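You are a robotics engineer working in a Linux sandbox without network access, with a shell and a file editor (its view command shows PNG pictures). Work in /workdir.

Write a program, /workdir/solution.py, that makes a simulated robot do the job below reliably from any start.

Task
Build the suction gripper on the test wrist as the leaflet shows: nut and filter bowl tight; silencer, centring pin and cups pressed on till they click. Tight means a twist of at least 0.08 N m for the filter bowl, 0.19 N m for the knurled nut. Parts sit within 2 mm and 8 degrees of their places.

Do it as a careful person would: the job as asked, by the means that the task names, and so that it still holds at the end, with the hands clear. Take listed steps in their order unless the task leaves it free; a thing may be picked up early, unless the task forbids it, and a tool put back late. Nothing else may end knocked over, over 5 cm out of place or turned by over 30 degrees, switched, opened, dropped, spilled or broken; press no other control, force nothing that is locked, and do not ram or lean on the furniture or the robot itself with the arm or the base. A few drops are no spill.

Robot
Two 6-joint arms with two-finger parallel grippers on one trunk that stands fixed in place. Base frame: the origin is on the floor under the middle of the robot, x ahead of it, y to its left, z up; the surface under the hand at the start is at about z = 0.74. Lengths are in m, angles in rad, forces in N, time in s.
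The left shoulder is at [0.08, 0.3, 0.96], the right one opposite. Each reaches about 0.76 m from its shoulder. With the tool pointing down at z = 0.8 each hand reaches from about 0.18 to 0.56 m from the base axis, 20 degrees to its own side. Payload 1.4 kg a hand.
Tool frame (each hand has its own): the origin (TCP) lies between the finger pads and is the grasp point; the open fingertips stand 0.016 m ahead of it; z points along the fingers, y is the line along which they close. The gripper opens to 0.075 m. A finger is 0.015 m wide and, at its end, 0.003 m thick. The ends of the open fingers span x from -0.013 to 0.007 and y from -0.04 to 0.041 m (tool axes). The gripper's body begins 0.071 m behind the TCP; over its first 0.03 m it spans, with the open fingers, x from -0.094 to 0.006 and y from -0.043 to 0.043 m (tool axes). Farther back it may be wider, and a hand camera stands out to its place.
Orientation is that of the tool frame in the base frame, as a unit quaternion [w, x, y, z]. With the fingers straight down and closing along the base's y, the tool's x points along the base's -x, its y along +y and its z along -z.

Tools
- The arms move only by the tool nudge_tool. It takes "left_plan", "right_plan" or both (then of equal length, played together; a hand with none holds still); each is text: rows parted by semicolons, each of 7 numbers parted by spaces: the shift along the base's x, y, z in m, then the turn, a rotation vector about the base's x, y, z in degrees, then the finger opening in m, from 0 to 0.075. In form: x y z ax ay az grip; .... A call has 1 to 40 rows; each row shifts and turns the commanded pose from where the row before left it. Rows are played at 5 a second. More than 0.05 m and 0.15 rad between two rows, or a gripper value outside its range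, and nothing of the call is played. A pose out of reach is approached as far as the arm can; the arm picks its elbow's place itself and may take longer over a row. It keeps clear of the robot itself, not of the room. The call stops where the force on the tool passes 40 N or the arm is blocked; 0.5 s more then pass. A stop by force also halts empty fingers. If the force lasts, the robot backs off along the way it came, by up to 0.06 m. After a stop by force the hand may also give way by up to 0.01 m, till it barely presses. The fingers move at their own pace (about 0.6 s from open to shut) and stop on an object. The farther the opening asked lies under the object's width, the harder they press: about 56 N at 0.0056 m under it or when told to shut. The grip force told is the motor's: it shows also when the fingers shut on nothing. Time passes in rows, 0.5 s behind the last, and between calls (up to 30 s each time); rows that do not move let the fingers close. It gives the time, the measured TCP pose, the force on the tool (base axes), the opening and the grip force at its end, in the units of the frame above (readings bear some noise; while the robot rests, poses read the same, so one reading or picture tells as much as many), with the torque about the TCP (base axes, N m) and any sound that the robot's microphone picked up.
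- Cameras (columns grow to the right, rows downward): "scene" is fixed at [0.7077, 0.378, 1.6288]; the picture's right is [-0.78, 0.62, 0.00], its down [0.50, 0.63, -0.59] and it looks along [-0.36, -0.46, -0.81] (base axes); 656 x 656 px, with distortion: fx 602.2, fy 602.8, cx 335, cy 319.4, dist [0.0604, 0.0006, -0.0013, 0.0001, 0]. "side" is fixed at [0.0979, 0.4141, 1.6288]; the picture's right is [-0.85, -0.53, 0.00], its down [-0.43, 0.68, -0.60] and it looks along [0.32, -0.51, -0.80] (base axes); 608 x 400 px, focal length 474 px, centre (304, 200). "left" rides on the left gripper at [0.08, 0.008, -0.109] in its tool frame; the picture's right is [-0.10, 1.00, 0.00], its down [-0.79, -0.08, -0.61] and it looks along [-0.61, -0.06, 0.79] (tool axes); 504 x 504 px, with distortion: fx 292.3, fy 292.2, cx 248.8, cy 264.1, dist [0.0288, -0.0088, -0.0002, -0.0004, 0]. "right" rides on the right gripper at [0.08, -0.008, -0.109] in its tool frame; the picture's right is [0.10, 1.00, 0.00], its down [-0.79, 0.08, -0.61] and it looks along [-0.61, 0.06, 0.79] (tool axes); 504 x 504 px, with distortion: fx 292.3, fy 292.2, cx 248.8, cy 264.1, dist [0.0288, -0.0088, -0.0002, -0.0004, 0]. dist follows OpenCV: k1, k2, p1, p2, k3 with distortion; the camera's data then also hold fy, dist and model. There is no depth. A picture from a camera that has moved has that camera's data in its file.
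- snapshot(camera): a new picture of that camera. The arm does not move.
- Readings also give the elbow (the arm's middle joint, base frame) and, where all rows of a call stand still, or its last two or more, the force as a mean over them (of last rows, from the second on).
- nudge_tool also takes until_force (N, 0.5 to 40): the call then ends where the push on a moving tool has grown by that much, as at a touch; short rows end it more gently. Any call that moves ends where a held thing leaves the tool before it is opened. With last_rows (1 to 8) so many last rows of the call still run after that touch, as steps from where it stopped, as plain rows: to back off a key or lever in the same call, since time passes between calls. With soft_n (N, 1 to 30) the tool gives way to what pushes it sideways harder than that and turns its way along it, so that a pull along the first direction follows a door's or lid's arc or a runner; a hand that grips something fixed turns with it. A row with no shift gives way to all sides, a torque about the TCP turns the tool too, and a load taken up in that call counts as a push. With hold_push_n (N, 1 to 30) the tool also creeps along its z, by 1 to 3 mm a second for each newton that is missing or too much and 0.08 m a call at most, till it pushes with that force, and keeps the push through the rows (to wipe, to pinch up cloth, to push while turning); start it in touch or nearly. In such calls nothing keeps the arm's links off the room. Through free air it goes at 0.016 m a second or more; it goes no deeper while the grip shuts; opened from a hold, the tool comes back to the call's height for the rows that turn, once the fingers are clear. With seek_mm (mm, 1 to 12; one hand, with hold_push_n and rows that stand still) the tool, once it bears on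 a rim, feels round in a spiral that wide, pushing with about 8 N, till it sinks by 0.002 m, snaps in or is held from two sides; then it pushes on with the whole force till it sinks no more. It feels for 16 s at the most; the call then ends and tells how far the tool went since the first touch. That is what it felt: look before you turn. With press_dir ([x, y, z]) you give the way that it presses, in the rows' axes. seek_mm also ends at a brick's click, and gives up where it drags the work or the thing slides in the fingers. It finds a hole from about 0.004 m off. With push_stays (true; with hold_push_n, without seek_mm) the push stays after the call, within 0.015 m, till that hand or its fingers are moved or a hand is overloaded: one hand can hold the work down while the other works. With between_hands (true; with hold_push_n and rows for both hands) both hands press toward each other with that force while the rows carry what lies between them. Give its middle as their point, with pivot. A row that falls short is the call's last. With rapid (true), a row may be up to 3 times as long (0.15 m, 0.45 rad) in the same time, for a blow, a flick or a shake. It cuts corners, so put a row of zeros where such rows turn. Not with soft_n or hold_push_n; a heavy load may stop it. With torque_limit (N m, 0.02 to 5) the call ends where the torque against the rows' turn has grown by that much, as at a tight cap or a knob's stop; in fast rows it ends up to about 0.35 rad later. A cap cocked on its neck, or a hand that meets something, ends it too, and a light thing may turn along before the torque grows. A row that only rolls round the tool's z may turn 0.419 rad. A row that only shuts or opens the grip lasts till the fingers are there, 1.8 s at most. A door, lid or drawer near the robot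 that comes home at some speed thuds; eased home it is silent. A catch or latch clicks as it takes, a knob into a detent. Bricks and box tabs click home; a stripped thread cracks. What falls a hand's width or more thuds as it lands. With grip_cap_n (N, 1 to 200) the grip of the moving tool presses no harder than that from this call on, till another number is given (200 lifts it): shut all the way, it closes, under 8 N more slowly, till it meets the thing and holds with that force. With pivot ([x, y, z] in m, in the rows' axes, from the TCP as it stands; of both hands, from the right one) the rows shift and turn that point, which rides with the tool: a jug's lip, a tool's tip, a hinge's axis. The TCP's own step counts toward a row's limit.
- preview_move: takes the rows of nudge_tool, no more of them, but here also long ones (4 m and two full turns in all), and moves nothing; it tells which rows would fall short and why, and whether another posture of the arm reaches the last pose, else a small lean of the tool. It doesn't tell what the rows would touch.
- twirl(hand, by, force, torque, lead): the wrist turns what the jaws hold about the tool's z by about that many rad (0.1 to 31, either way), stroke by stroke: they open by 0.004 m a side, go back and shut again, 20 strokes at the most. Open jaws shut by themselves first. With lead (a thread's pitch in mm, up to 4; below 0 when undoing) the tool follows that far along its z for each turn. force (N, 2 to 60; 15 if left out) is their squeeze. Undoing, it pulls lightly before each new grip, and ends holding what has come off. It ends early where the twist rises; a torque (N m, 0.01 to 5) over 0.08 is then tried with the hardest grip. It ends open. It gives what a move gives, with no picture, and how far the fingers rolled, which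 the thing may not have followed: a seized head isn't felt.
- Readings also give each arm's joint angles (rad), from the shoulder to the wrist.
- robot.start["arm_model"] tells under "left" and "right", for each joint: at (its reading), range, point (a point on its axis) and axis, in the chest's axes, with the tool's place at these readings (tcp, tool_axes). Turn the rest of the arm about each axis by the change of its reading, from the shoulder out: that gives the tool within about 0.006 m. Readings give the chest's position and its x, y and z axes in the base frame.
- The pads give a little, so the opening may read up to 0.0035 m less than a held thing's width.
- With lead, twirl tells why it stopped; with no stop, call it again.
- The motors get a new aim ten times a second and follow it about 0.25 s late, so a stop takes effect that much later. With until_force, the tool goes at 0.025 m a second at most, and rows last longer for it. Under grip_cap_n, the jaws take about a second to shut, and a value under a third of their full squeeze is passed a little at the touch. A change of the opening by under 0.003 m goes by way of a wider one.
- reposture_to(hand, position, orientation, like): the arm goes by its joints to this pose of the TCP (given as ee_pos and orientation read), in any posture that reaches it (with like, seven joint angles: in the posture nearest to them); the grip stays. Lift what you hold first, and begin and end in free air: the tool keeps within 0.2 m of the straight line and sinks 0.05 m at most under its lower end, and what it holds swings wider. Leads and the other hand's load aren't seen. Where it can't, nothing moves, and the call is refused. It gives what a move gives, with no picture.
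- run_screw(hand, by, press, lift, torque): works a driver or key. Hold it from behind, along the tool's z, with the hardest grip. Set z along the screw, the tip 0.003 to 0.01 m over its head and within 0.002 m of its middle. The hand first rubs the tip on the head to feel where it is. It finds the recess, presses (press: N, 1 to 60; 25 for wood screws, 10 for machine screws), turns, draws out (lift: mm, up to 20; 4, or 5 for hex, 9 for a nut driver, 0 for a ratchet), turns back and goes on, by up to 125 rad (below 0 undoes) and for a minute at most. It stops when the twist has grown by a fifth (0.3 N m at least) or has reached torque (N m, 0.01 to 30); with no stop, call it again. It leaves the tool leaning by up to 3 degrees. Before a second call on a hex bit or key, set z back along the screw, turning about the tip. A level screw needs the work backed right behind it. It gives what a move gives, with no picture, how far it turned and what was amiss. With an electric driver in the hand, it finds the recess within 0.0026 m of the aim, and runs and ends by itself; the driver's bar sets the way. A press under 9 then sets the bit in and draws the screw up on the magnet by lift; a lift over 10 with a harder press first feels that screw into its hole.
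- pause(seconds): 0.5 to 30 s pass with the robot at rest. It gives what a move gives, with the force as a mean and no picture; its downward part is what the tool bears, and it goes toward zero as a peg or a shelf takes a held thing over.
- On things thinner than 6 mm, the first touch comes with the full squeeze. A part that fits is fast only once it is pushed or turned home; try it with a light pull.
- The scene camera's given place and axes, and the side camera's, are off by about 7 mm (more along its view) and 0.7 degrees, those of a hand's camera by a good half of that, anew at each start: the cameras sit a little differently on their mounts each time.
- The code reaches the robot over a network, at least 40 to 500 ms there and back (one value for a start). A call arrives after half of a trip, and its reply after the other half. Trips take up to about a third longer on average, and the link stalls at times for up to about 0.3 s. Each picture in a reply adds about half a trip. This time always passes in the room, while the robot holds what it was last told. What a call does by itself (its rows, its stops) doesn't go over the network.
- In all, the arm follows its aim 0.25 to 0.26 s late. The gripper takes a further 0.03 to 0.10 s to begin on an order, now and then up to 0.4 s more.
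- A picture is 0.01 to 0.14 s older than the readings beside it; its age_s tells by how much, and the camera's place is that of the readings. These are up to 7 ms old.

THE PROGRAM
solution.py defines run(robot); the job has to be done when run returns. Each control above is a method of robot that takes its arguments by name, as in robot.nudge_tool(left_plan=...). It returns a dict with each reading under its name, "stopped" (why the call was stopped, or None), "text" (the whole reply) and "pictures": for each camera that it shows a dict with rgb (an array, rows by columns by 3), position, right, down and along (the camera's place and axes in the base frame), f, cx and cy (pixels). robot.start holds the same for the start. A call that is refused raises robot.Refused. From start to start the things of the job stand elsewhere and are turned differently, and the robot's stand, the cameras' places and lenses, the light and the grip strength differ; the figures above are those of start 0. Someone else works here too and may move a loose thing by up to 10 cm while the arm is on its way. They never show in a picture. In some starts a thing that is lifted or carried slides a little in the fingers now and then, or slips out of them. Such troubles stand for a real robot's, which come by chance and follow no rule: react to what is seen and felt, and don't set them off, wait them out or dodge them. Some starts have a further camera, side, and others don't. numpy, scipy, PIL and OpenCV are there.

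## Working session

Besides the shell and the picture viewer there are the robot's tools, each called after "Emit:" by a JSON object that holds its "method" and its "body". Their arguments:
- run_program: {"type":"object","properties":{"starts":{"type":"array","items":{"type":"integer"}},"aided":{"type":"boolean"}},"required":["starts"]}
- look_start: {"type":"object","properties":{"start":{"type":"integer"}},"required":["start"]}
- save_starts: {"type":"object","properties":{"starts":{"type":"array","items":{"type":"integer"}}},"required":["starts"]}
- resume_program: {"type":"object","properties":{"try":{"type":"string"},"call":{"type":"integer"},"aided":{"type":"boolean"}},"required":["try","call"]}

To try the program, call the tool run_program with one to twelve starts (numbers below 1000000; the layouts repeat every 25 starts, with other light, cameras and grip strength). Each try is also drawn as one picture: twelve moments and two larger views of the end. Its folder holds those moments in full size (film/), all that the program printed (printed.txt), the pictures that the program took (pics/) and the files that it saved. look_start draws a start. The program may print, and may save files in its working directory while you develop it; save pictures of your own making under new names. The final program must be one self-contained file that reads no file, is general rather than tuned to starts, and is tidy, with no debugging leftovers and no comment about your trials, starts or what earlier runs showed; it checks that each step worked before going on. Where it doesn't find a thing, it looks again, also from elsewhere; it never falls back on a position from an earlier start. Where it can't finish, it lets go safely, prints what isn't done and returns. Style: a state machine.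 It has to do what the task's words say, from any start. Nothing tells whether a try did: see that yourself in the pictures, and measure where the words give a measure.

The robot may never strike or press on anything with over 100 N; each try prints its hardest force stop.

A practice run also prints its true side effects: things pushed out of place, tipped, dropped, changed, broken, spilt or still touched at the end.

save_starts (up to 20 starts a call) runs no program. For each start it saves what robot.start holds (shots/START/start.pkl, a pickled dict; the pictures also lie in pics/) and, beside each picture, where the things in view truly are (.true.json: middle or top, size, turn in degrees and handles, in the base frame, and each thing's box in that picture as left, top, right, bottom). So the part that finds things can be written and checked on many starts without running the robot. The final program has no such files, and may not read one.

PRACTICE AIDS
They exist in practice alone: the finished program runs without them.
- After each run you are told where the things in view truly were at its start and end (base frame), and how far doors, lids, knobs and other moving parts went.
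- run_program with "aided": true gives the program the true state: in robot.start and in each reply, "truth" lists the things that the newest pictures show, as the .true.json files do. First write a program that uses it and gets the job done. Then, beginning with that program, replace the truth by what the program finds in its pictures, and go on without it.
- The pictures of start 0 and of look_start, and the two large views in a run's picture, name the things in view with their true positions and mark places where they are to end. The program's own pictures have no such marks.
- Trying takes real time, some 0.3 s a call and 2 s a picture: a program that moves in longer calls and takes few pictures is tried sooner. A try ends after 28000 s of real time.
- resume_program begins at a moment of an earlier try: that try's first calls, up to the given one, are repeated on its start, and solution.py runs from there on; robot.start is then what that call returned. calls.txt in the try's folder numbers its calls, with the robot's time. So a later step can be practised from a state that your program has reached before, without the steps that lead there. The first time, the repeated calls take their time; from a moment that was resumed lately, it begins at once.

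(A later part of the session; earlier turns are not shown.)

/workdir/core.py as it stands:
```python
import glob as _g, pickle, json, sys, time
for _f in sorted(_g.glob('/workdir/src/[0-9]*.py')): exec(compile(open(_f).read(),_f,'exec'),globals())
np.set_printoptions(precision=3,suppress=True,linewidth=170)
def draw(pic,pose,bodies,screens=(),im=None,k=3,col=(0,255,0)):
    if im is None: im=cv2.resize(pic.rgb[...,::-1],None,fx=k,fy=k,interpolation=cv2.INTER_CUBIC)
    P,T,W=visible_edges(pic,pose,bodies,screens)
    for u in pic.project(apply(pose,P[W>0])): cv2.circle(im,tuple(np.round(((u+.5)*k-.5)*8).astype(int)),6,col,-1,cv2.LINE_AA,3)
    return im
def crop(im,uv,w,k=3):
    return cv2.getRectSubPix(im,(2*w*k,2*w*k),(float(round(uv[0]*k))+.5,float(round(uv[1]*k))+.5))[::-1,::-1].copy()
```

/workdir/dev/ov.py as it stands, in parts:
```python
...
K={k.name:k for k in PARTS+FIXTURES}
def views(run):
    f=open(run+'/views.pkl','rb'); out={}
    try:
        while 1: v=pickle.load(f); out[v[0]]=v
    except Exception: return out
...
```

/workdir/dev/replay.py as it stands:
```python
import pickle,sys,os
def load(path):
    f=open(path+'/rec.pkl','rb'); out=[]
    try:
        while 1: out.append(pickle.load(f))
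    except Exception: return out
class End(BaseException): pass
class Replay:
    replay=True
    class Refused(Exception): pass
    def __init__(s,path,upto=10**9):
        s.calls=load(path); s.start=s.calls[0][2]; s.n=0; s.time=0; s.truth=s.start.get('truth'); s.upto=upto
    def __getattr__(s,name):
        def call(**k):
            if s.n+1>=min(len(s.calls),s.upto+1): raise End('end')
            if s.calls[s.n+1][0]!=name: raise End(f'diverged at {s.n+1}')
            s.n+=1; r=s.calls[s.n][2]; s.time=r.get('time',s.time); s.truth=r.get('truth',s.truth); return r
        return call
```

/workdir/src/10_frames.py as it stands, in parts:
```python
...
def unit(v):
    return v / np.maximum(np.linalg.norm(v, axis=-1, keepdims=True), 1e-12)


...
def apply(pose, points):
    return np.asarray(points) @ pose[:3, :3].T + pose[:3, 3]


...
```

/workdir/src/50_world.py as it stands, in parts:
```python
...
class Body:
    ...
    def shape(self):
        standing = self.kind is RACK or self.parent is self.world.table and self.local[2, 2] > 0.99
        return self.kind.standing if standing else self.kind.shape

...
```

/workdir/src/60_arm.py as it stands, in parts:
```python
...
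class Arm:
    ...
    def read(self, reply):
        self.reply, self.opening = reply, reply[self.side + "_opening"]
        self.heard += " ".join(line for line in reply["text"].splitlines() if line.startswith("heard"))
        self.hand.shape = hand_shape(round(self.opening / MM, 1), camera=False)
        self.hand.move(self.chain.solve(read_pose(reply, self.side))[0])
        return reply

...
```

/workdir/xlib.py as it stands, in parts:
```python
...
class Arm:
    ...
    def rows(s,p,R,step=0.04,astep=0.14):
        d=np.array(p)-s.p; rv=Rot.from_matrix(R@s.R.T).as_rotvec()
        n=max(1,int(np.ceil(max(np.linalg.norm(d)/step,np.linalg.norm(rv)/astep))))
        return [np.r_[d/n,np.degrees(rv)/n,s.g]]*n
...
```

View /workdir/v/a.png

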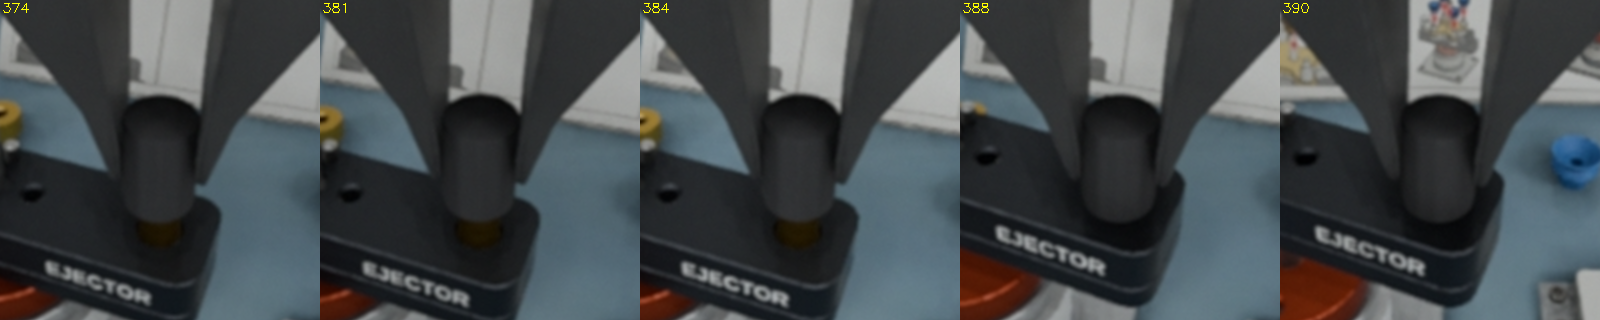

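```bash
cd /workdir
cat > dev/herr.py <<'E'
"""held/pre-grip error of the part relative to the wrist, per kind: along horizontal view dir, lateral, z"""
exec(open('/workdir/dev/ov.py').read().split("if __name__")[0])
for run in sys.argv[1:]:
    C=load(run); V=views(run); rows={}
    cp=[t for c in C if c[2].get('truth') for t in c[2]['truth'] if t['name']=='coupling' and t['centre'][2]>.8 and t['centre'][2]<.81]
    W=np.r_[np.median([t['centre'] for t in cp],0)[:2],.74]
    for n,(_,side,op,cam,hand,things) in V.items():
        me=[(nm,p) for nm,p,m in things if m]; w=[p for nm,p,m in things if nm=='test wrist']
        if not me or not w or not C[n][2].get('truth'): continue
        nm,p=me[0]; k=K[nm]; T=[t for t in C[n][2]['truth'] if t['name']==nm]
        if not T: continue
        c=apply(p,k.shape.middle*(0,0,1))-w[0][:3,3]+W; t=min(T,key=lambda t:np.linalg.norm(t['centre']-c)); e=c-t['centre']
        if np.linalg.norm(e)>.015: continue
        f=unit((c-cam[:3,3])[:2]); e=np.array([e[:2]@f,e[:2]@[-f[1],f[0]],e[2]])*1000
        held=abs(op-k.width)<.003; near=np.linalg.norm((c-W)[:2])<.075
        tag='gate' if held and near else 'held' if held else 'seat' if near else 'table'
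        rows.setdefault(nm,{}).setdefault(tag,[]).append(e)
    print(run)
    for nm,r in rows.items(): print('  %-9s'%nm.split()[-1],*['%s %s(%d)'%(t,np.median(r[t],0).round(1),len(r[t])) for t in ('table','gate','seat') if t in r])
E
export OMP_NUM_THREADS=1 OPENBLAS_NUM_THREADS=1; python dev/herr.py runs/021_start{46,39,26,5}
```

```text
runs/021_start46
  coupling  table [ 0.2 -0.   0.5](7) gate [ 1.3 -0.1 -1.2](31) seat [ 0.2 -0.  -1.1](1)
  body      table [ 0.1 -0.2 -0. ](3) gate [ 0.3 -0.2 -0.8](7) seat [ 0.1 -0.2 -1.1](1)
  element   table [0.2 0.  0.2](3) gate [ 1.4 -0.1 -0.5](5) seat [ 0.1 -0.1 -0.3](1)
  cartridge table [ 0.  -0.6 -0.1](3) gate [ 2.1 -0.3 -1.3](5) seat [ 0.7 -0.2 -1.1](1)
  bowl      table [-0.3  0.1 -0.7](3) gate [ 0.  -0.1  0.3](5) seat [-0.2 -0.1  0.6](10)
  silencer  table [-0.1 -0.2 -0. ](4) gate [ 3.2 -0.6 -2.3](24)
runs/021_start39
  coupling  table [0.  0.2 0.5](11) gate [ 0.4 -0.  -0.3](30) seat [ 0.  -0.  -0.5](1)
  body      table [-0.2 -0.3 -0. ](3) gate [ 0.4  0.2 -0.3](6) seat [ 0.3 -0.  -0.3](1)
  element   table [-0.4 -0.2  0.1](7) gate [ 2.5  0.3 -1.1](6) seat [ 1.6  0.4 -1.2](1)
  cartridge table [ 0.4 -0.1 -0.2](3) gate [ 0.5 -0.  -0.3](5) seat [-0.6  0.3  0.1](1)
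  bowl      table [ 0.1 -0.5 -0.6](3) gate [ 0.6  0.3 -0.4](5) seat [-0.2  0.   0.4](12)
  silencer  table [-0.3  0.6 -0.1](3) gate [ 1.1 -0.   0.1](5) seat [0.6 0.1 0.4](1)
  manifold  table [-0.   0.1  0. ](11) gate [-0.3  0.4  0.3](7) seat [-0.2  0.3  0.2](1)
  stem      table [ 0.1 -0.1  0.3](26) gate [ 0.7 -0.1 -0.2](31) seat [ 0.4 -0.2 -0.7](5)
  plate     table [-0.5  0.3  0. ](7) gate [ 0.1 -0.3 -0.2](7) seat [-0.9 -0.  -0.1](1)
  nut       table [0.3 0.9 0.1](3) gate [ 0.4 -0.   0.3](6) seat [0.  0.  0.2](5)
runs/021_start26
  stem      table [-0.5 -0.2  0.3](8)
  coupling  table [-1.1  0.9  0.7](24) gate [ 0.7 -0.1 -0.2](111)
runs/021_start5
  coupling  table [-0.4  0.2  0.6](24) gate [ 1.1 -0.2 -0.3](118)
```

```bash
cd /workdir && grep -E "\*|=====|#" runs/021_start39/log.txt | grep -v "# new" | cut -c1-120 | sed -n '30,190p' | sed -E 's/ +/ /g; s/\[[-0-9., ]*\] *$//'
```

```text
152 331.1 ===== carry coup home cost 1.2 right psi 19
154 335.9 * coup run True [ -1.6 3.4 162.7 0.4 -0.3 0.5] 
156 339.3 * coup enter True [ 1.9 1.9 151.6 0.5 -0.5 0.1] 
162 349.5 * coup enter True [ -0.2 0.2 133.4 -0.1 1.1 0.2] 
164 354.6 * coup pass_gate True [ 0.4 -0. 66.7 0.2 -0. 0.1] 
166 358.4 * coup pass_gate True [ 0.5 0. 57.2 0.2 -0.2 -0. ] 
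168 361.4 * coup settle True [ 0.6 0.1 57.1 0.3 -0.3 -0.2] 
170 364.5 * coup push True [ 0.6 0.2 57.1 0.2 -0.2 -0.1] 
173 372.3 * coup push True [ 0.8 0.3 57. 0.2 -0.2 -0.1] 
176 380.1 * coup push True [ 0.9 0.3 56.9 0.3 -0.3 -0.1] 
180 386.2 ===== check True 
180 386.2 ===== choose approach body home cost 3.1 right psi 25 
190 404.7 ===== carry body home cost 0.7 right psi 25
192 414.5 * body run True [ 1.7 -3.9 161.1 -0.5 -0.1 -1.5] 
194 417.9 * body enter True [ 2. -1.4 148.1 -0.3 -0.3 -0.5] 
200 428.6 * body enter True [ -0.6 0.2 140.7 -0.2 0.6 -0.7] 
202 433.9 * body pass_gate True [ 0.2 0.7 79.1 0.1 -0.3 0. ] 
204 438.2 * body pass_gate True [-0.1 0.5 66.3 0.1 -0.2 0.2] 
206 441.6 * body push True [ 0.2 0.7 66.4 0.3 -0.1 -0.1] 
210 448.0 ===== check True 
210 448.0 ===== choose approach elem home cost 1.2 right psi 20 
220 468.7 # slid elem [-2.4 0.2 1.1 -0. -2.5 0. ] True
220 468.7 ===== carry elem aside cost 1.5 right psi 17
230 490.2 ===== choose approach elem home cost 1.1 left psi 20 
241 512.9 # slid elem [-2.6 -0.4 0.7 0.1 -1.7 -0.1] True
241 512.9 ===== carry elem home cost 0.9 left psi 18
243 517.4 * elem run True [ 5. -4.4 128.4 -0.8 -1. -0.7] 
245 520.9 * elem enter True [ -2.1 1.3 110.6 0.2 0.4 -0. ] 
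251 531.5 * elem enter True [ 2.1 -0.2 108.5 0.2 -0. -0.2] 
253 537.5 * elem enter True [ 1.6 -1.3 97.1 0.2 1.3 -3.3] 
255 541.1 * elem settle True [ 1.8 -1.4 93.8 -0.3 -0.2 0. ] 
257 544.3 * elem push True [ 1.8 -1.4 93.8 -0.3 -0.4 0.1] 
261 550.8 ===== check True 
261 550.8 ===== choose approach cart home cost 1.0 right psi 14 
272 570.5 ===== carry cart home cost 0.9 right psi 12
274 575.5 * cart run True [ 0.4 3.9 103.7 0.3 0.1 0.2] 
276 578.8 * cart enter True [ 0.7 0.3 91.2 0.2 0.3 0. ] 
278 582.6 * cart enter True [ 0.7 -0. 86.8 0.2 0.3 0. ] 
280 588.9 * cart enter None [ 0.4 0.1 75.8 0.1 1.4 3.5] 
282 591.9 * cart push None [ 0.8 0.2 75.1 0.3 -0.3 0.4] 
286 598.1 ===== check True 
286 598.1 ===== choose approach bowl home cost 0.8 right psi 20 
296 615.8 ===== carry bowl home cost 0.6 right psi 20
298 622.3 * bowl run True [ -0.7 -0.4 130.6 0.2 -0.1 -0.2] 
300 626.1 * bowl enter True [ 1.1 1.2 118.1 0.1 -0.1 0. ] 
306 637.0 * bowl enter True [ -0.2 0.3 103.8 -1.3 1.1 0.9] 
308 640.4 * bowl settle True [-3.1 -1.1 94.7 -0.6 0.5 0.4] 
310 643.6 * bowl push True [-1.8 -0.6 93.7 0. 0.1 0.1] 
314 649.6 ===== check True 
324 679.8 * bowl stroke True left 4.5 angle 129/130 twist 0.05 
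331 698.5 * bowl stroke True left 3.9 angle 129/130 twist 0.10 
338 717.5 * bowl stroke True left 3.3 angle 128/130 twist 0.10 
345 735.8 * bowl stroke True left 2.8 angle 129/130 twist 0.09 
352 754.4 * bowl stroke True left 2.2 angle 129/130 twist 0.11 
359 773.3 * bowl stroke True left 1.7 angle 129/130 twist 0.07 
368 797.1 * bowl stroke True left 1.1 angle 129/130 twist 0.12 
377 820.3 * bowl stroke True left 0.6 angle 129/130 twist 0.15 
384 837.2 * bowl stroke False left 0.2 angle 55/130 twist 0.03 
391 846.8 * bowl tighten True left 0.2 angle 47/130 twist 0.20 
392 848.4 * bowl tighten True left 0.2 angle 47/130 twist 0.24 
393 850.0 * bowl tighten True left 0.2 angle 47/130 twist 0.23 
394 851.6 * bowl tighten True left 0.2 angle 47/130 twist 0.30 
395 853.1 * bowl tighten True left 0.2 angle 47/130 twist 0.34 
399 859.3 ===== choose approach sile home cost 1.9 left psi 35 
409 875.5 ===== carry sile home cost 0.7 left psi 35
411 884.4 * sile run True [ 1.4 0.7 122.5 0.1 0.1 -0.1] 
413 887.9 * sile enter True [ 2.2 0.7 109. 0.2 -0.4 0.3] 
419 898.5 * sile enter True [ 1. 0. 103.1 0. -0.2 -0. ] 
421 904.3 * sile enter True [-0. 0. 90.1 0.3 0.5 0.2] 
423 907.2 * sile push True [ 0.6 -0.6 89.4 0.1 -0.3 -0.8] [4.5, -4.5, 3.1] heard: snap
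427 913.8 ===== check True 
427 913.8 ===== choose approach mani aside cost 2.0 left psi 10 
437 934.0 ===== carry mani aside cost 1.9 left psi 10
447 951.6 ===== choose approach mani home cost 1.4 right psi 20 
460 976.7 # slid mani [-2. 0.1 0.7 0. -4.2 0.3] True
460 976.7 ===== carry mani aside cost 1.8 right psi 16
470 991.7 ===== choose approach mani home cost 1.4 right psi 20 
481 1007.7 ===== carry mani home cost 1.3 right psi 19
483 1012.4 * mani run True [ 0.9 -2.1 159.5 -1.2 -0.4 -1.3] 
485 1015.9 * mani enter True [ 0.4 1.2 150.8 0.1 -0.3 0. ] 
491 1026.5 * mani enter True [ 0.5 0.7 143.1 -0.3 0.2 0.4] 
493 1032.5 * mani enter True [ -0.5 -0.2 122.7 -0.9 1.7 0.4] 
495 1036.2 * mani pass_gate True [-0.2 -0.3 98.4 -0.1 0.2 0.4] 
497 1040.0 * mani pass_gate True [-0.2 -0.3 89.1 0.2 -0.1 0.1] 
499 1043.2 * mani push True [-0.1 -0.3 89.1 0.3 -0.1 0. ] 
503 1049.3 ===== check True 
503 1049.3 ===== choose approach stem home cost 1.1 right psi 29 
515 1074.4 ===== carry stem home cost 0.1 right psi 29
517 1080.1 * stem run True [ -2.2 5.5 115.9 1. 0.7 0.7] 
519 1083.8 * stem enter True [ 0.1 0.2 101.7 -0. 0.3 -0. ] 
524 1093.0 * stem enter True [ 0.7 0. 96.4 0.1 0.3 0.6] 
526 1096.4 * stem settle True [ 1.4 0.3 90.3 0.3 0. 0.2] 
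528 1099.6 * stem push True [ 1.4 0.4 90.5 0.3 -0.4 -0.3] 
532 1106.2 ===== check True 
532 1106.2 ===== choose approach stem home cost 2.7 left psi 40 
548 1139.9 # slid stem [-1.7 -2.4 1.8 2.6 -1.1 -2.4] True
548 1139.9 ===== carry stem home cost 0.1 left psi 39
550 1147.2 * stem run True [ -4.9 2.9 115. 0.7 1.2 -0. ] 
552 1150.5 * stem enter True [ 2.3 -1.2 103.4 -0.1 -0.3 -0.1] 
558 1161.1 * stem enter True [ -1.6 1.3 100.2 0.3 0.8 0.8] 
560 1167.0 * stem enter True [ -1.2 1. 100. 0.3 0.9 0.8] 
563 1172.2 * stem enter True [ 2.2 -1.4 106.8 -0.3 -0.2 0.1] 
566 1177.6 * stem enter True [ 1.9 -1.6 91.4 0.4 0.7 -2.5] 
568 1181.1 * stem push True [ 2.5 -1.5 90.6 -0.3 -0.3 -0.2] 
574 1191.5 ===== check True 
574 1191.5 ===== choose approach stem home cost 1.0 left psi 25 
587 1217.2 ===== TROUBLE the fingers missed the cup stem
588 1218.6 # forget stem [0.513, 0.053, 0.739] True
590 1221.9 ===== choose g 
590 1221.9 ===== survey ['cup stem']
594 1231.2 ===== choose approach stem home cost 1.3 left psi 29 
609 1259.4 ===== carry stem aside cost 0.7 left psi 31
619 1282.1 ===== TROUBLE the cup stem isn't where it was
620 1285.0 # forget stem [0.367, 0.004, 0.739] True
621 1287.2 ===== choose g 
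621 1287.2 ===== survey ['cup stem']
625 1293.0 ===== choose approach stem aside cost 2.8 right psi 113 
638 1323.7 ===== carry stem aside cost 2.4 right psi 112
648 1346.0 ===== choose approach stem aside cost 2.4 left psi -49 
660 1376.6 ===== carry stem aside cost 1.2 left psi -48
670 1398.5 ===== choose approach stem home cost 0.4 right psi 14 
681 1420.3 ===== carry stem home cost 0.2 right psi 15
683 1425.7 * stem run True [ 0.1 -0.3 122.7 0.4 -0.3 0.1] 
685 1429.7 * stem enter True [ 0.7 1.6 103.3 0.4 -0.4 0.1] 
691 1440.3 * stem enter True [-0.2 1. 99.1 0.1 -0.1 0.4] 
693 1446.6 * stem enter True [-0.2 0.3 91.1 -0.5 0.5 -1.4] 
695 1449.9 * stem push True [ 0.1 0.5 91. 0.1 -0.2 -0.2] 
699 1456.2 ===== check True 
699 1456.2 ===== choose approach stem home cost 0.8 left psi 25 
710 1476.5 ===== carry stem home cost 0.3 left psi 25
712 1482.9 * stem run True [ -2.5 1.4 119.6 0.3 -0.3 0.2] 
714 1486.6 * stem enter True [ 0.8 0.4 106.7 -0.2 -0.4 0.2] 
720 1497.4 * stem enter True [ -2.8 1.5 100.6 -0.6 0.5 1.3] 
722 1503.7 * stem enter True [ -2.4 1.3 100.2 -0.8 0.5 1.7] 
725 1508.6 * stem enter True [ -0. 0. 103.9 -0.1 -0.2 -0.1] 
731 1519.3 * stem enter True [ 2.8 -3.1 100.9 -0.3 -1. -0.9] 
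733 1525.8 * stem enter True [ 3. -3.2 100.7 -0.4 -1.1 -1.1] 
736 1531.7 * stem enter True [ -0.6 0. 101.4 0. 0.2 -0.2] 
742 1542.5 * stem enter True [ 3. -2.6 101. -0.4 -0.6 -0. ] 
744 1548.5 * stem enter True [ 3.1 -2.9 100.8 -0.5 -0.6 -0. ] 
747 1553.8 * stem enter True [-0.2 0.2 98.9 0.2 0.3 0.2] 
751 1561.5 * stem enter True [ 1.3 -0.9 99.4 -0.3 -0.1 -0.3] 
753 1567.7 * stem enter True [-0.2 -0.1 91.5 0.2 0.6 3. ] 
755 1571.0 * stem push True [ 0.3 -0.3 91.7 -0.3 -0.2 0.8] 
759 1577.4 ===== check True 
759 1577.4 ===== choose approach plat aside cost 1.9 left psi 10 
769 1596.1 ===== carry plat aside cost 1.8 left psi 10
779 1610.7 ===== choose approach plat home cost 1.4 right psi 20 
790 1631.5 ===== carry plat home cost 1.1 right psi 19
792 1638.5 * plat run True [ 1.2 2.6 162.4 1.1 -0.5 1. ] 
794 1641.8 * plat enter True [ 2.6 2.5 150.7 0.6 -0.7 -0.4] 
799 1650.3 * plat enter True [ -0. -0.3 135.4 -0.7 -0. 1.2] 
801 1653.0 * plat pass_gate True [ 0.2 0.5 129.5 -0.3 -0.3 0.1] 
803 1656.5 * plat pass_gate True [ -0.1 -0.3 112.1 -0.3 -0. 0. ] 
805 1659.5 * plat settle True [ -0.3 0. 104.2 -0.1 -0.2 -0.1] 
807 1662.5 * plat push True [ -0.5 0.1 104.2 -0. -0.2 -0.2] 
811 1668.6 ===== check True 
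811 1668.6 ===== choose approach nut home cost 1.1 left psi 29 
824 1692.7 ===== carry nut home cost 0.5 left psi 29
826 1698.0 * nut run True [ -2.3 0.5 157.7 0.1 0.3 -0.1] 
828 1701.4 * nut enter True [ 0.3 -1.5 150.3 -0.3 -0.4 -0.2] 
```

```bash
cd /workdir && awk '$1>=828' runs/021_start39/log.txt | cut -c1-175 | sed -E 's/ +/ /g' | head -50; echo ....; awk '$1>=574 && $1<=621' runs/021_start39/log.txt | cut -c1-175 | sed -E 's/ +/ /g' | grep -v "# new"
```

```text
828 1701.4 look nut:+0.49/121/0 wris:+0.46/235/4 9/9 true [0.493, -0.054, 0.901] [0.89, 0.912] yaw -108.0 tilt 1 err [ 0.3 -0.4 -0.4]
828 1701.4 * nut enter True [ 0.3 -1.5 150.3 -0.3 -0.4 -0.2] [1.4, -1.0, 1.7] 
829 1704.7 inch trim 5 l lag [-5, 15, 13, -18, -3, -2] F [-1.5, 0.5, 1.3] T [0.01, 0.03, -0.08] op 24.0/55 
830 1706.5 inch trim 5 l lag [-4, 13, 6, -12, -2, 0] F [0.9, -2.1, 2.2] T [0.07, 0.05, -0.07] op 24.0/56 
831 1708.2 inch trim 5 l lag [-4, -37, -2, -6, -3, -1] F [2.9, -1.9, -1.7] T [0.01, 0.0, -0.07] op 24.0/56 
832 1710.0 inch trim 5 l lag [-4, -29, -4, -5, -4, -27] F [7.9, -7.6, 1.3] T [0.03, 0.09, 0.01] op 24.0/55 
833 1712.1 inch enter 7 l lag [-4, 27, -10, -1, -4, -26] F [-1.3, 1.1, 1.2] T [0.0, 0.1, -0.01] op 24.0/55 
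834 1712.1 look nut:+0.53/121/0 wris:+0.49/242/0 9/9 true [0.493, -0.052, 0.895] [0.883, 0.906] yaw -107.0 tilt 1 err [ 0.3 -0.2 -0.5]
834 1712.1 * nut enter True [ 0.4 0.7 144.2 0.1 -0.5 0.4] [-1.3, 1.1, 1.2] 
835 1718.3 wiggle enter 19 l lag [-2, 23, 6, 61, -5, -16] F [0.6, -0.6, 1.6] T [-0.06, -0.01, -0.01] op 24.0/55 
836 1718.3 look nut:+0.52/121/0 wris:+0.45/267/0 9/9 true [0.493, -0.053, 0.878] [0.867, 0.89] yaw -108.0 tilt 2 err [-0. -0.3 0.6]
836 1718.3 * nut enter True [ -0. -0.3 128.3 0.1 -0.1 0.3] [0.6, -0.6, 1.6] 
837 1722.2 follow settle 6 l lag [-8, 21, 26, -15, -20, -25] F [2.9, -2.7, 6.8] T [0.16, -0.05, 0.12] op 24.0/55 
838 1722.2 look nut:+0.51/93/0 wris:+0.47/289/0 9/9 true [0.493, -0.053, 0.871] [0.86, 0.882] yaw -108.0 tilt 0 err [ 0.4 -0.4 -0.4]
838 1722.2 * nut settle True [ 0.5 -0.4 120.3 -0.1 -0.5 0. ] [2.9, -2.7, 6.8] 
839 1725.7 follow push 5 l lag [-8, 45, -15, 44, -24, -7] F [-3.9, 2.4, 3.5] T [0.21, -0.25, 0.04] op 24.0/55 
840 1725.7 look nut:+0.54/95/0 wris:+0.48/292/0 9/9 true [0.493, -0.053, 0.871] [0.86, 0.882] yaw -108.0 tilt 0 err [ 0.3 -0.3 -0.3]
840 1725.7 * nut push True [ 0.5 -0.4 120.4 -0.3 -0.9 0. ] [-3.9, 2.4, 3.5] 
841 1728.8 relax let_go 3 l lag [-1, -8, 1, -8, -14, -14] F [1.7, -2.6, 0.7] T [0.12, -0.09, 0.04] op 24.0/55 
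842 1730.4 set_grip let_go 1 l lag [0, -10, -2, -2, -12, -15] F [5.0, -4.7, 2.3] T [0.07, 0.05, 0.04] op 29.7/0 
843 1732.6 follow lift 7 l lag [-5, 23, -27, 24, -22, -24] F [-8.9, 5.6, -2.9] T [-0.01, -0.04, 0.1] op 29.7/0 
844 1732.6 look nut:+0.62/138/1 wris:+0.46/191/2 9/9 true [0.493, -0.053, 0.871] [0.86, 0.882] yaw -108.0 tilt 0 err [-0.1 0.2 -0.1]
844 1732.6 ===== check True [ -0. 0. 120.6 -0. -0. -0. ]
845 1739.1 follow travel_to 19 l lag [-10, -22, 17, 19, -3, -7] F [4.2, 0.0, 2.1] T [-0.02, -0.06, -0.08] op 29.7/0 
846 1743.0 follow travel_to 15 r lag [-11, 18, -17, -25, 0, -17] F [-6.3, -3.9, -2.0] T [-0.07, 0.03, 0.01] op 35.2/0 
847 1743.0 look nut:+0.55/142/1 wris:+0.59/244/0 5/6 mani:-0.22/59/0 true [0.493, -0.053, 0.871] [0.86, 0.882] yaw -108.0 tilt 0 err [-0.1 -0. -0.2]
848 1746.4 follow run 7 r lag [1, 11, 33, -38, -13, -18] F [1.1, 0.6, 2.2] T [0.0, 0.11, 0.05] op 35.2/0 
849 1750.6 follow take_hold 11 r lag [11, 37, -43, 28, 25, 13] F [-9.5, -2.6, -1.6] T [-0.02, -0.09, -0.02] op 35.2/0 
850 1750.6 look nut:+0.45/139/4 wris:+0.60/200/0 5/5 true [0.493, -0.053, 0.871] [0.86, 0.882] yaw -108.0 tilt 0 err [ 0.1 0. -0.5]
851 1753.7 inch trim 5 r lag [10, 15, 4, -10, 22, 4] F [0.8, 2.0, 1.6] T [-0.07, 0.03, -0.06] op 35.2/0 
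852 1755.4 inch trim 5 r lag [10, 14, -18, 9, 22, 1] F [-10.1, -3.9, -1.8] T [-0.01, -0.08, -0.03] op 35.2/0 
853 1756.9 relax take_hold 3 r lag [2, 10, -7, 1, 10, 1] F [-6.1, -1.8, -0.1] T [0.02, 0.02, -0.03] op 35.2/0 
854 1758.0 set_grip relax 1 r lag [3, 5, 2, -8, 10, 1] F [3.7, 1.3, 2.7] T [-0.05, 0.07, -0.01] op 23.8/55 
855 1759.5 follow turn 25 r lag [0, 0, 0, 0, 0, 0] F [-9.5, -4.1, -4.2] T [0.11, -0.05, -0.04] op 23.8/56 stopped in row 4 (right hand): the torque grew by the amount aske
855 1759.5 * nut stroke False left 8.1 angle 6/160 twist -0.04 
856 1760.8 relax release 3 r lag [0, -9, 15, -25, 6, -33] F [-7.6, -3.0, -2.6] T [0.08, -0.04, -0.07] op 23.8/56 
857 1762.7 set_grip relax 1 r lag [0, -13, 22, -31, 7, -36] F [0.0, 0.2, 0.1] T [-0.04, 0.01, -0.03] op 35.7/0 
858 1766.0 follow take_hold 9 r lag [-12, -35, 25, -30, -34, -66] F [8.1, 2.7, -0.6] T [0.0, 0.11, 0.05] op 35.7/0 
859 1766.0 look nut:+0.45/149/2 wris:+0.51/267/0 5/5 true [0.493, -0.053, 0.871] [0.86, 0.882] yaw -112.0 tilt 0 err [ 0.1 0. -0.5]
860 1769.1 inch trim 5 r lag [-12, -35, -7, -1, -32, -61] F [-1.3, 0.0, -3.6] T [0.04, -0.07, 0.06] op 35.7/0 
861 1770.9 inch trim 5 r lag [-11, -30, 21, -27, -25, -57] F [7.0, 2.8, 0.7] T [-0.01, 0.11, 0.07] op 35.7/0 
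862 1772.2 relax take_hold 3 r lag [-4, -4, -6, -2, -9, -32] F [-0.1, 0.4, -0.1] T [0.0, -0.01, -0.08] op 35.7/0 
863 1773.4 set_grip relax 1 r lag [-5, -6, -3, -3, -9, -38] F [-1.5, 0.0, 0.5] T [0.02, -0.01, -0.03] op 24.0/55 
864 1775.1 follow turn 5 r lag [-17, -24, 30, -20, -31, -57] F [8.3, 2.1, 2.1] T [0.11, 0.28, 0.09] op 24.0/56 
864 1775.1 * nut tighten True left 8.2 angle 60/160 twist 0.09 
865 1776.9 follow turn 5 r lag [-15, -17, 22, -11, -27, -57] F [8.2, 2.1, 3.4] T [0.03, 0.3, 0.13] op 24.0/55 
865 1776.9 * nut tighten True left 8.2 angle 60/160 twist 0.13 
866 1778.7 follow turn 5 r lag [-15, -23, 33, -23, -26, -60] F [7.8, 3.1, 2.9] T [-0.01, 0.29, 0.07] op 24.0/56 
866 1778.7 * nut tighten True left 8.2 angle 60/160 twist 0.07 
867 1780.5 follow turn 5 r lag [-15, -23, 34, -24, -27, -58] F [8.7, 1.6, 2.0] T [0.07, 0.2, 0.07] op 24.0/55 
....
574 1191.5 look stem:+0.60/119/1 wris:+0.54/379/0 8/8 true [0.519, -0.028, 0.854] [0.831, 0.876] yaw -82.0 tilt 0 err [ 1.5 -0.5 -1.5]
574 1191.5 ===== check True [ 0. 0. 91. 0.1 -0.1 -0. ]
574 1191.5 ===== choose approach stem home cost 1.0 left psi 25 [0.515, 0.051, 0.739]
575 1197.3 follow travel_to 19 l lag [5, 29, -49, 26, -9, -20] F [-8.8, 4.4, 0.8] T [0.05, 0.03, 0.03] op 26.1/0 
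576 1197.3 look stem:+0.63/146/1 wris:+0.63/385/4 5/6 body:-0.44/46/2 true [0.514, 0.051, 0.762] [0.74, 0.785] yaw -74.0 tilt 0 err [ 0.7 -0.1 -0.5]
577 1200.1 follow take 4 l lag [13, 36, -2, 0, -19, -29] F [2.4, 1.8, 4.1] T [-0.14, 0.17, 0.01] op 26.1/0 
578 1200.1 look stem:+0.64/149/0 wris:+0.59/351/2 7/7 true [0.514, 0.051, 0.762] [0.74, 0.785] yaw -74.0 tilt 0 err [ 0.7 -0.1 -0.4]
579 1203.5 follow take 8 l lag [17, 62, 10, -14, 15, -27] F [0.6, 3.0, 9.9] T [-0.51, 0.23, -0.13] op 25.7/0 
580 1205.3 inch trim 5 l lag [22, 93, 6, -9, 33, -27] F [-5.2, 6.5, 12.2] T [-0.66, 0.37, -0.08] op 25.7/0 
581 1207.1 inch trim 5 l lag [26, 112, 13, -11, 64, -5] F [-8.7, 8.9, 16.6] T [-1.0, 0.14, -0.3] op 25.8/1 
582 1208.9 inch trim 5 l lag [44, 118, 42, -27, 117, -8] F [3.0, 6.8, 21.3] T [-1.34, 0.53, -0.33] op 25.8/1 
583 1208.9 look stem:+0.43/148/5 wris:-0.40/341/31 2/7 body:-0.21/32/0 coup:-0.20/30/0 stem:-0.23/133/6 cup:-0.26/91/3 true [0.514, 0.051, 0.762] [0.74, 0.785] yaw -74.0 til
584 1212.6 inch trim 5 l lag [53, 129, 61, -18, 145, -36] F [0.9, 8.0, 22.9] T [-1.47, 0.68, -0.22] op 25.7/1 
585 1214.3 inch trim 5 l lag [56, 144, 70, -6, 149, -36] F [1.2, 8.2, 26.0] T [-1.53, 0.77, -0.29] op 25.8/0 
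586 1216.1 relax grip 3 l lag [11, 15, -14, 3, 1, -15] F [1.7, 1.4, 2.7] T [-0.37, 0.01, -0.13] op 26.1/0 
587 1217.2 set_grip relax 1 l lag [9, 19, -17, 4, 5, -17] F [2.5, -0.6, 2.9] T [-0.03, 0.09, -0.06] op 5.6/56 
587 1217.2 ===== TROUBLE the fingers missed the cup stem
588 1218.6 relax recover 3 l lag [5, 3, -17, 3, -8, -15] F [-2.3, 1.2, 0.3] T [-0.04, -0.01, 0.0] op 5.6/56 
588 1218.6 # forget stem [0.513, 0.053, 0.739] True
589 1219.7 set_grip recover 1 l lag [6, 3, -18, 7, -7, -15] F [-1.1, -0.3, -0.2] T [-0.02, 0.03, 0.02] op 13.4/0 
590 1221.9 follow lift 7 l lag [3, -30, -35, 36, -17, -26] F [-0.6, -1.3, -2.3] T [0.05, -0.07, 0.06] op 13.4/0 
590 1221.9 ===== choose g 
590 1221.9 ===== survey ['cup stem']
591 1226.5 follow travel_to 17 l lag [9, -29, -18, 17, 3, 0] F [0.9, 0.3, -2.1] T [-0.05, -0.07, -0.09] op 0.0/40 
592 1226.5 look wris:+0.63/528/1 7/9 body:-0.25/95/0 mani:-0.35/215/2 
593 1231.2 follow travel_to 5 l lag [-4, 25, -26, 21, -27, -32] F [-9.6, 4.0, -0.8] T [0.0, -0.05, 0.08] op 0.0/40 
594 1231.2 look wris:+0.58/495/0 5/8 body:-0.25/75/0 mani:-0.34/196/3 rack:-0.19/53/2 
594 1231.2 ===== choose approach stem home cost 1.3 left psi 29 [0.525, 0.049, 0.739]
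595 1238.0 follow travel_to 16 l lag [10, 26, -32, 33, -6, -16] F [-9.2, 3.9, -0.5] T [-0.01, -0.06, -0.02] op 26.1/0 
596 1238.0 look stem:+0.62/148/1 wris:+0.61/477/8 6/8 body:-0.18/42/0 mani:-0.25/33/0 true [0.525, 0.048, 0.762] [0.74, 0.785] yaw -74.0 tilt 0 err [ 0.3 0.8 -0.4]
597 1240.8 follow take 4 l lag [11, 24, 16, -16, -21, -28] F [2.6, 1.0, 4.0] T [-0.17, 0.17, -0.02] op 26.1/0 
598 1240.8 look stem:+0.55/150/1 wris:+0.60/406/5 7/8 body:-0.25/41/0 true [0.525, 0.048, 0.762] [0.74, 0.785] yaw -74.0 tilt 0 err [ 0.4 0.8 -0.4]
599 1244.4 follow take 6 l lag [3, 44, 16, -19, 18, -5] F [1.0, 1.7, 6.3] T [-0.23, 0.11, -0.16] op 26.1/0 
600 1246.2 inch trim 5 l lag [9, 57, 8, -1, 23, -37] F [-2.5, 2.3, 6.8] T [-0.31, 0.26, -0.01] op 26.0/0 
601 1247.9 inch trim 5 l lag [29, 55, 31, -19, 83, -6] F [3.3, 3.8, 10.5] T [-0.83, 0.36, -0.31] op 26.0/0 
602 1249.7 inch trim 5 l lag [39, 66, 31, -8, 107, -15] F [4.2, 4.6, 13.3] T [-1.01, 0.35, -0.35] op 26.0/0 
603 1249.7 look stem:+0.57/151/6 wris:+0.59/399/14 4/6 cup:-0.29/86/1 cup:-0.30/89/1 true [0.525, 0.048, 0.762] [0.74, 0.785] yaw -74.0 tilt 0 err [ 0.4 0.8 -0.3]
604 1252.9 inch trim 5 l lag [49, 77, 42, -6, 110, -35] F [4.1, 6.7, 15.6] T [-1.1, 0.67, -0.24] op 25.9/0 
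605 1254.7 inch trim 5 l lag [53, 94, 42, 45, 100, -41] F [0.1, 7.8, 15.3] T [-1.23, 0.67, -0.2] op 26.0/0 
606 1256.0 relax grip 3 l lag [12, 5, -7, 6, 2, -15] F [3.6, -0.3, 2.2] T [-0.14, 0.13, -0.07] op 25.8/0 
607 1257.2 set_grip relax 1 l lag [10, 7, -10, 9, 4, -18] F [-0.4, 0.0, 1.6] T [-0.09, 0.02, -0.04] op 10.7/55 
608 1259.4 follow lift 7 l lag [3, -30, -32, 28, -22, -29] F [-1.3, -0.8, -3.6] T [0.03, -0.08, 0.03] op 10.7/56 
609 1259.4 look stem:-0.25/130/1 wris:+0.63/285/12 5/7 mani:-0.30/36/1 true [0.53, 0.048, 0.791] [0.768, 0.815] yaw -75.0 tilt 9 err [2.9 2.1 0.3]
609 1259.4 ===== carry stem aside cost 0.7 left psi 31
610 1267.7 follow travel_to 13 l lag [5, -25, 0, -4, 1, 0] F [3.8, -2.9, -3.0] T [0.04, 0.07, -0.05] op 10.6/55 
611 1267.7 look stem:-0.17/121/3 wris:+0.59/581/4 8/10 body:-0.48/62/5 true [0.361, 0.003, 0.787] [0.763, 0.81] yaw -48.0 tilt 9 err [ 1.2 1.9 -0.8]
612 1272.0 follow set_down 6 l lag [-3, 15, 6, -4, -20, -3] F [-0.5, -0.8, 2.0] T [0.06, -0.01, -0.02] op 10.4/56 
613 1272.0 look stem:-0.21/121/2 wris:+0.53/500/9 5/6 true [0.361, 0.004, 0.764] [0.74, 0.788] yaw -48.0 tilt 9 err [ 1.3 1.8 -0.5]
614 1275.7 follow set_down 6 l lag [-4, 24, 11, -10, 5, -24] F [-0.3, -0.5, 5.8] T [0.03, 0.16, 0.04] op 10.4/56 
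615 1275.7 look stem:-0.25/122/3 wris:+0.53/492/1 4/6 body:-0.62/59/1 true [0.365, 0.002, 0.763] [0.739, 0.786] yaw -48.0 tilt 8 err [ 1.4 1.7 -0.8]
616 1278.7 relax let_go 3 l lag [-1, -3, -13, 10, -8, -17] F [-3.0, 2.0, 0.5] T [-0.07, -0.02, -0.02] op 10.4/56 
617 1279.9 set_grip let_go 1 l lag [-1, -3, -15, 13, -9, -17] F [-2.4, 1.8, -1.0] T [-0.01, -0.01, 0.0] op 18.2/0 
618 1282.1 follow lift 7 l lag [-3, -29, -20, 22, -18, -25] F [-1.5, -0.3, -3.9] T [-0.04, -0.06, 0.06] op 18.2/0 
619 1282.1 look stem:-0.07/148/0 wris:+0.58/548/3 9/11 body:-0.39/60/3 true [0.397, 0.012, 0.747] [0.735, 0.759] yaw -73.0 tilt 95 err [-29.7 -8.1 14.4]
619 1282.1 ===== TROUBLE the cup stem isn't where it was
620 1285.0 relax recover 3 l lag [0, -5, -8, 7, -10, -15] F [-1.6, 0.7, -0.1] T [-0.02, 0.01, 0.03] op 18.2/0 
620 1285.0 # forget stem [0.367, 0.004, 0.739] True
621 1287.2 follow lift 7 l lag [-5, -27, -31, 34, -21, -27] F [-1.8, -1.0, -3.0] T [-0.06, -0.06, 0.06] op 18.2/0 
621 1287.2 ===== choose g 
621 1287.2 ===== survey ['cup stem']
```

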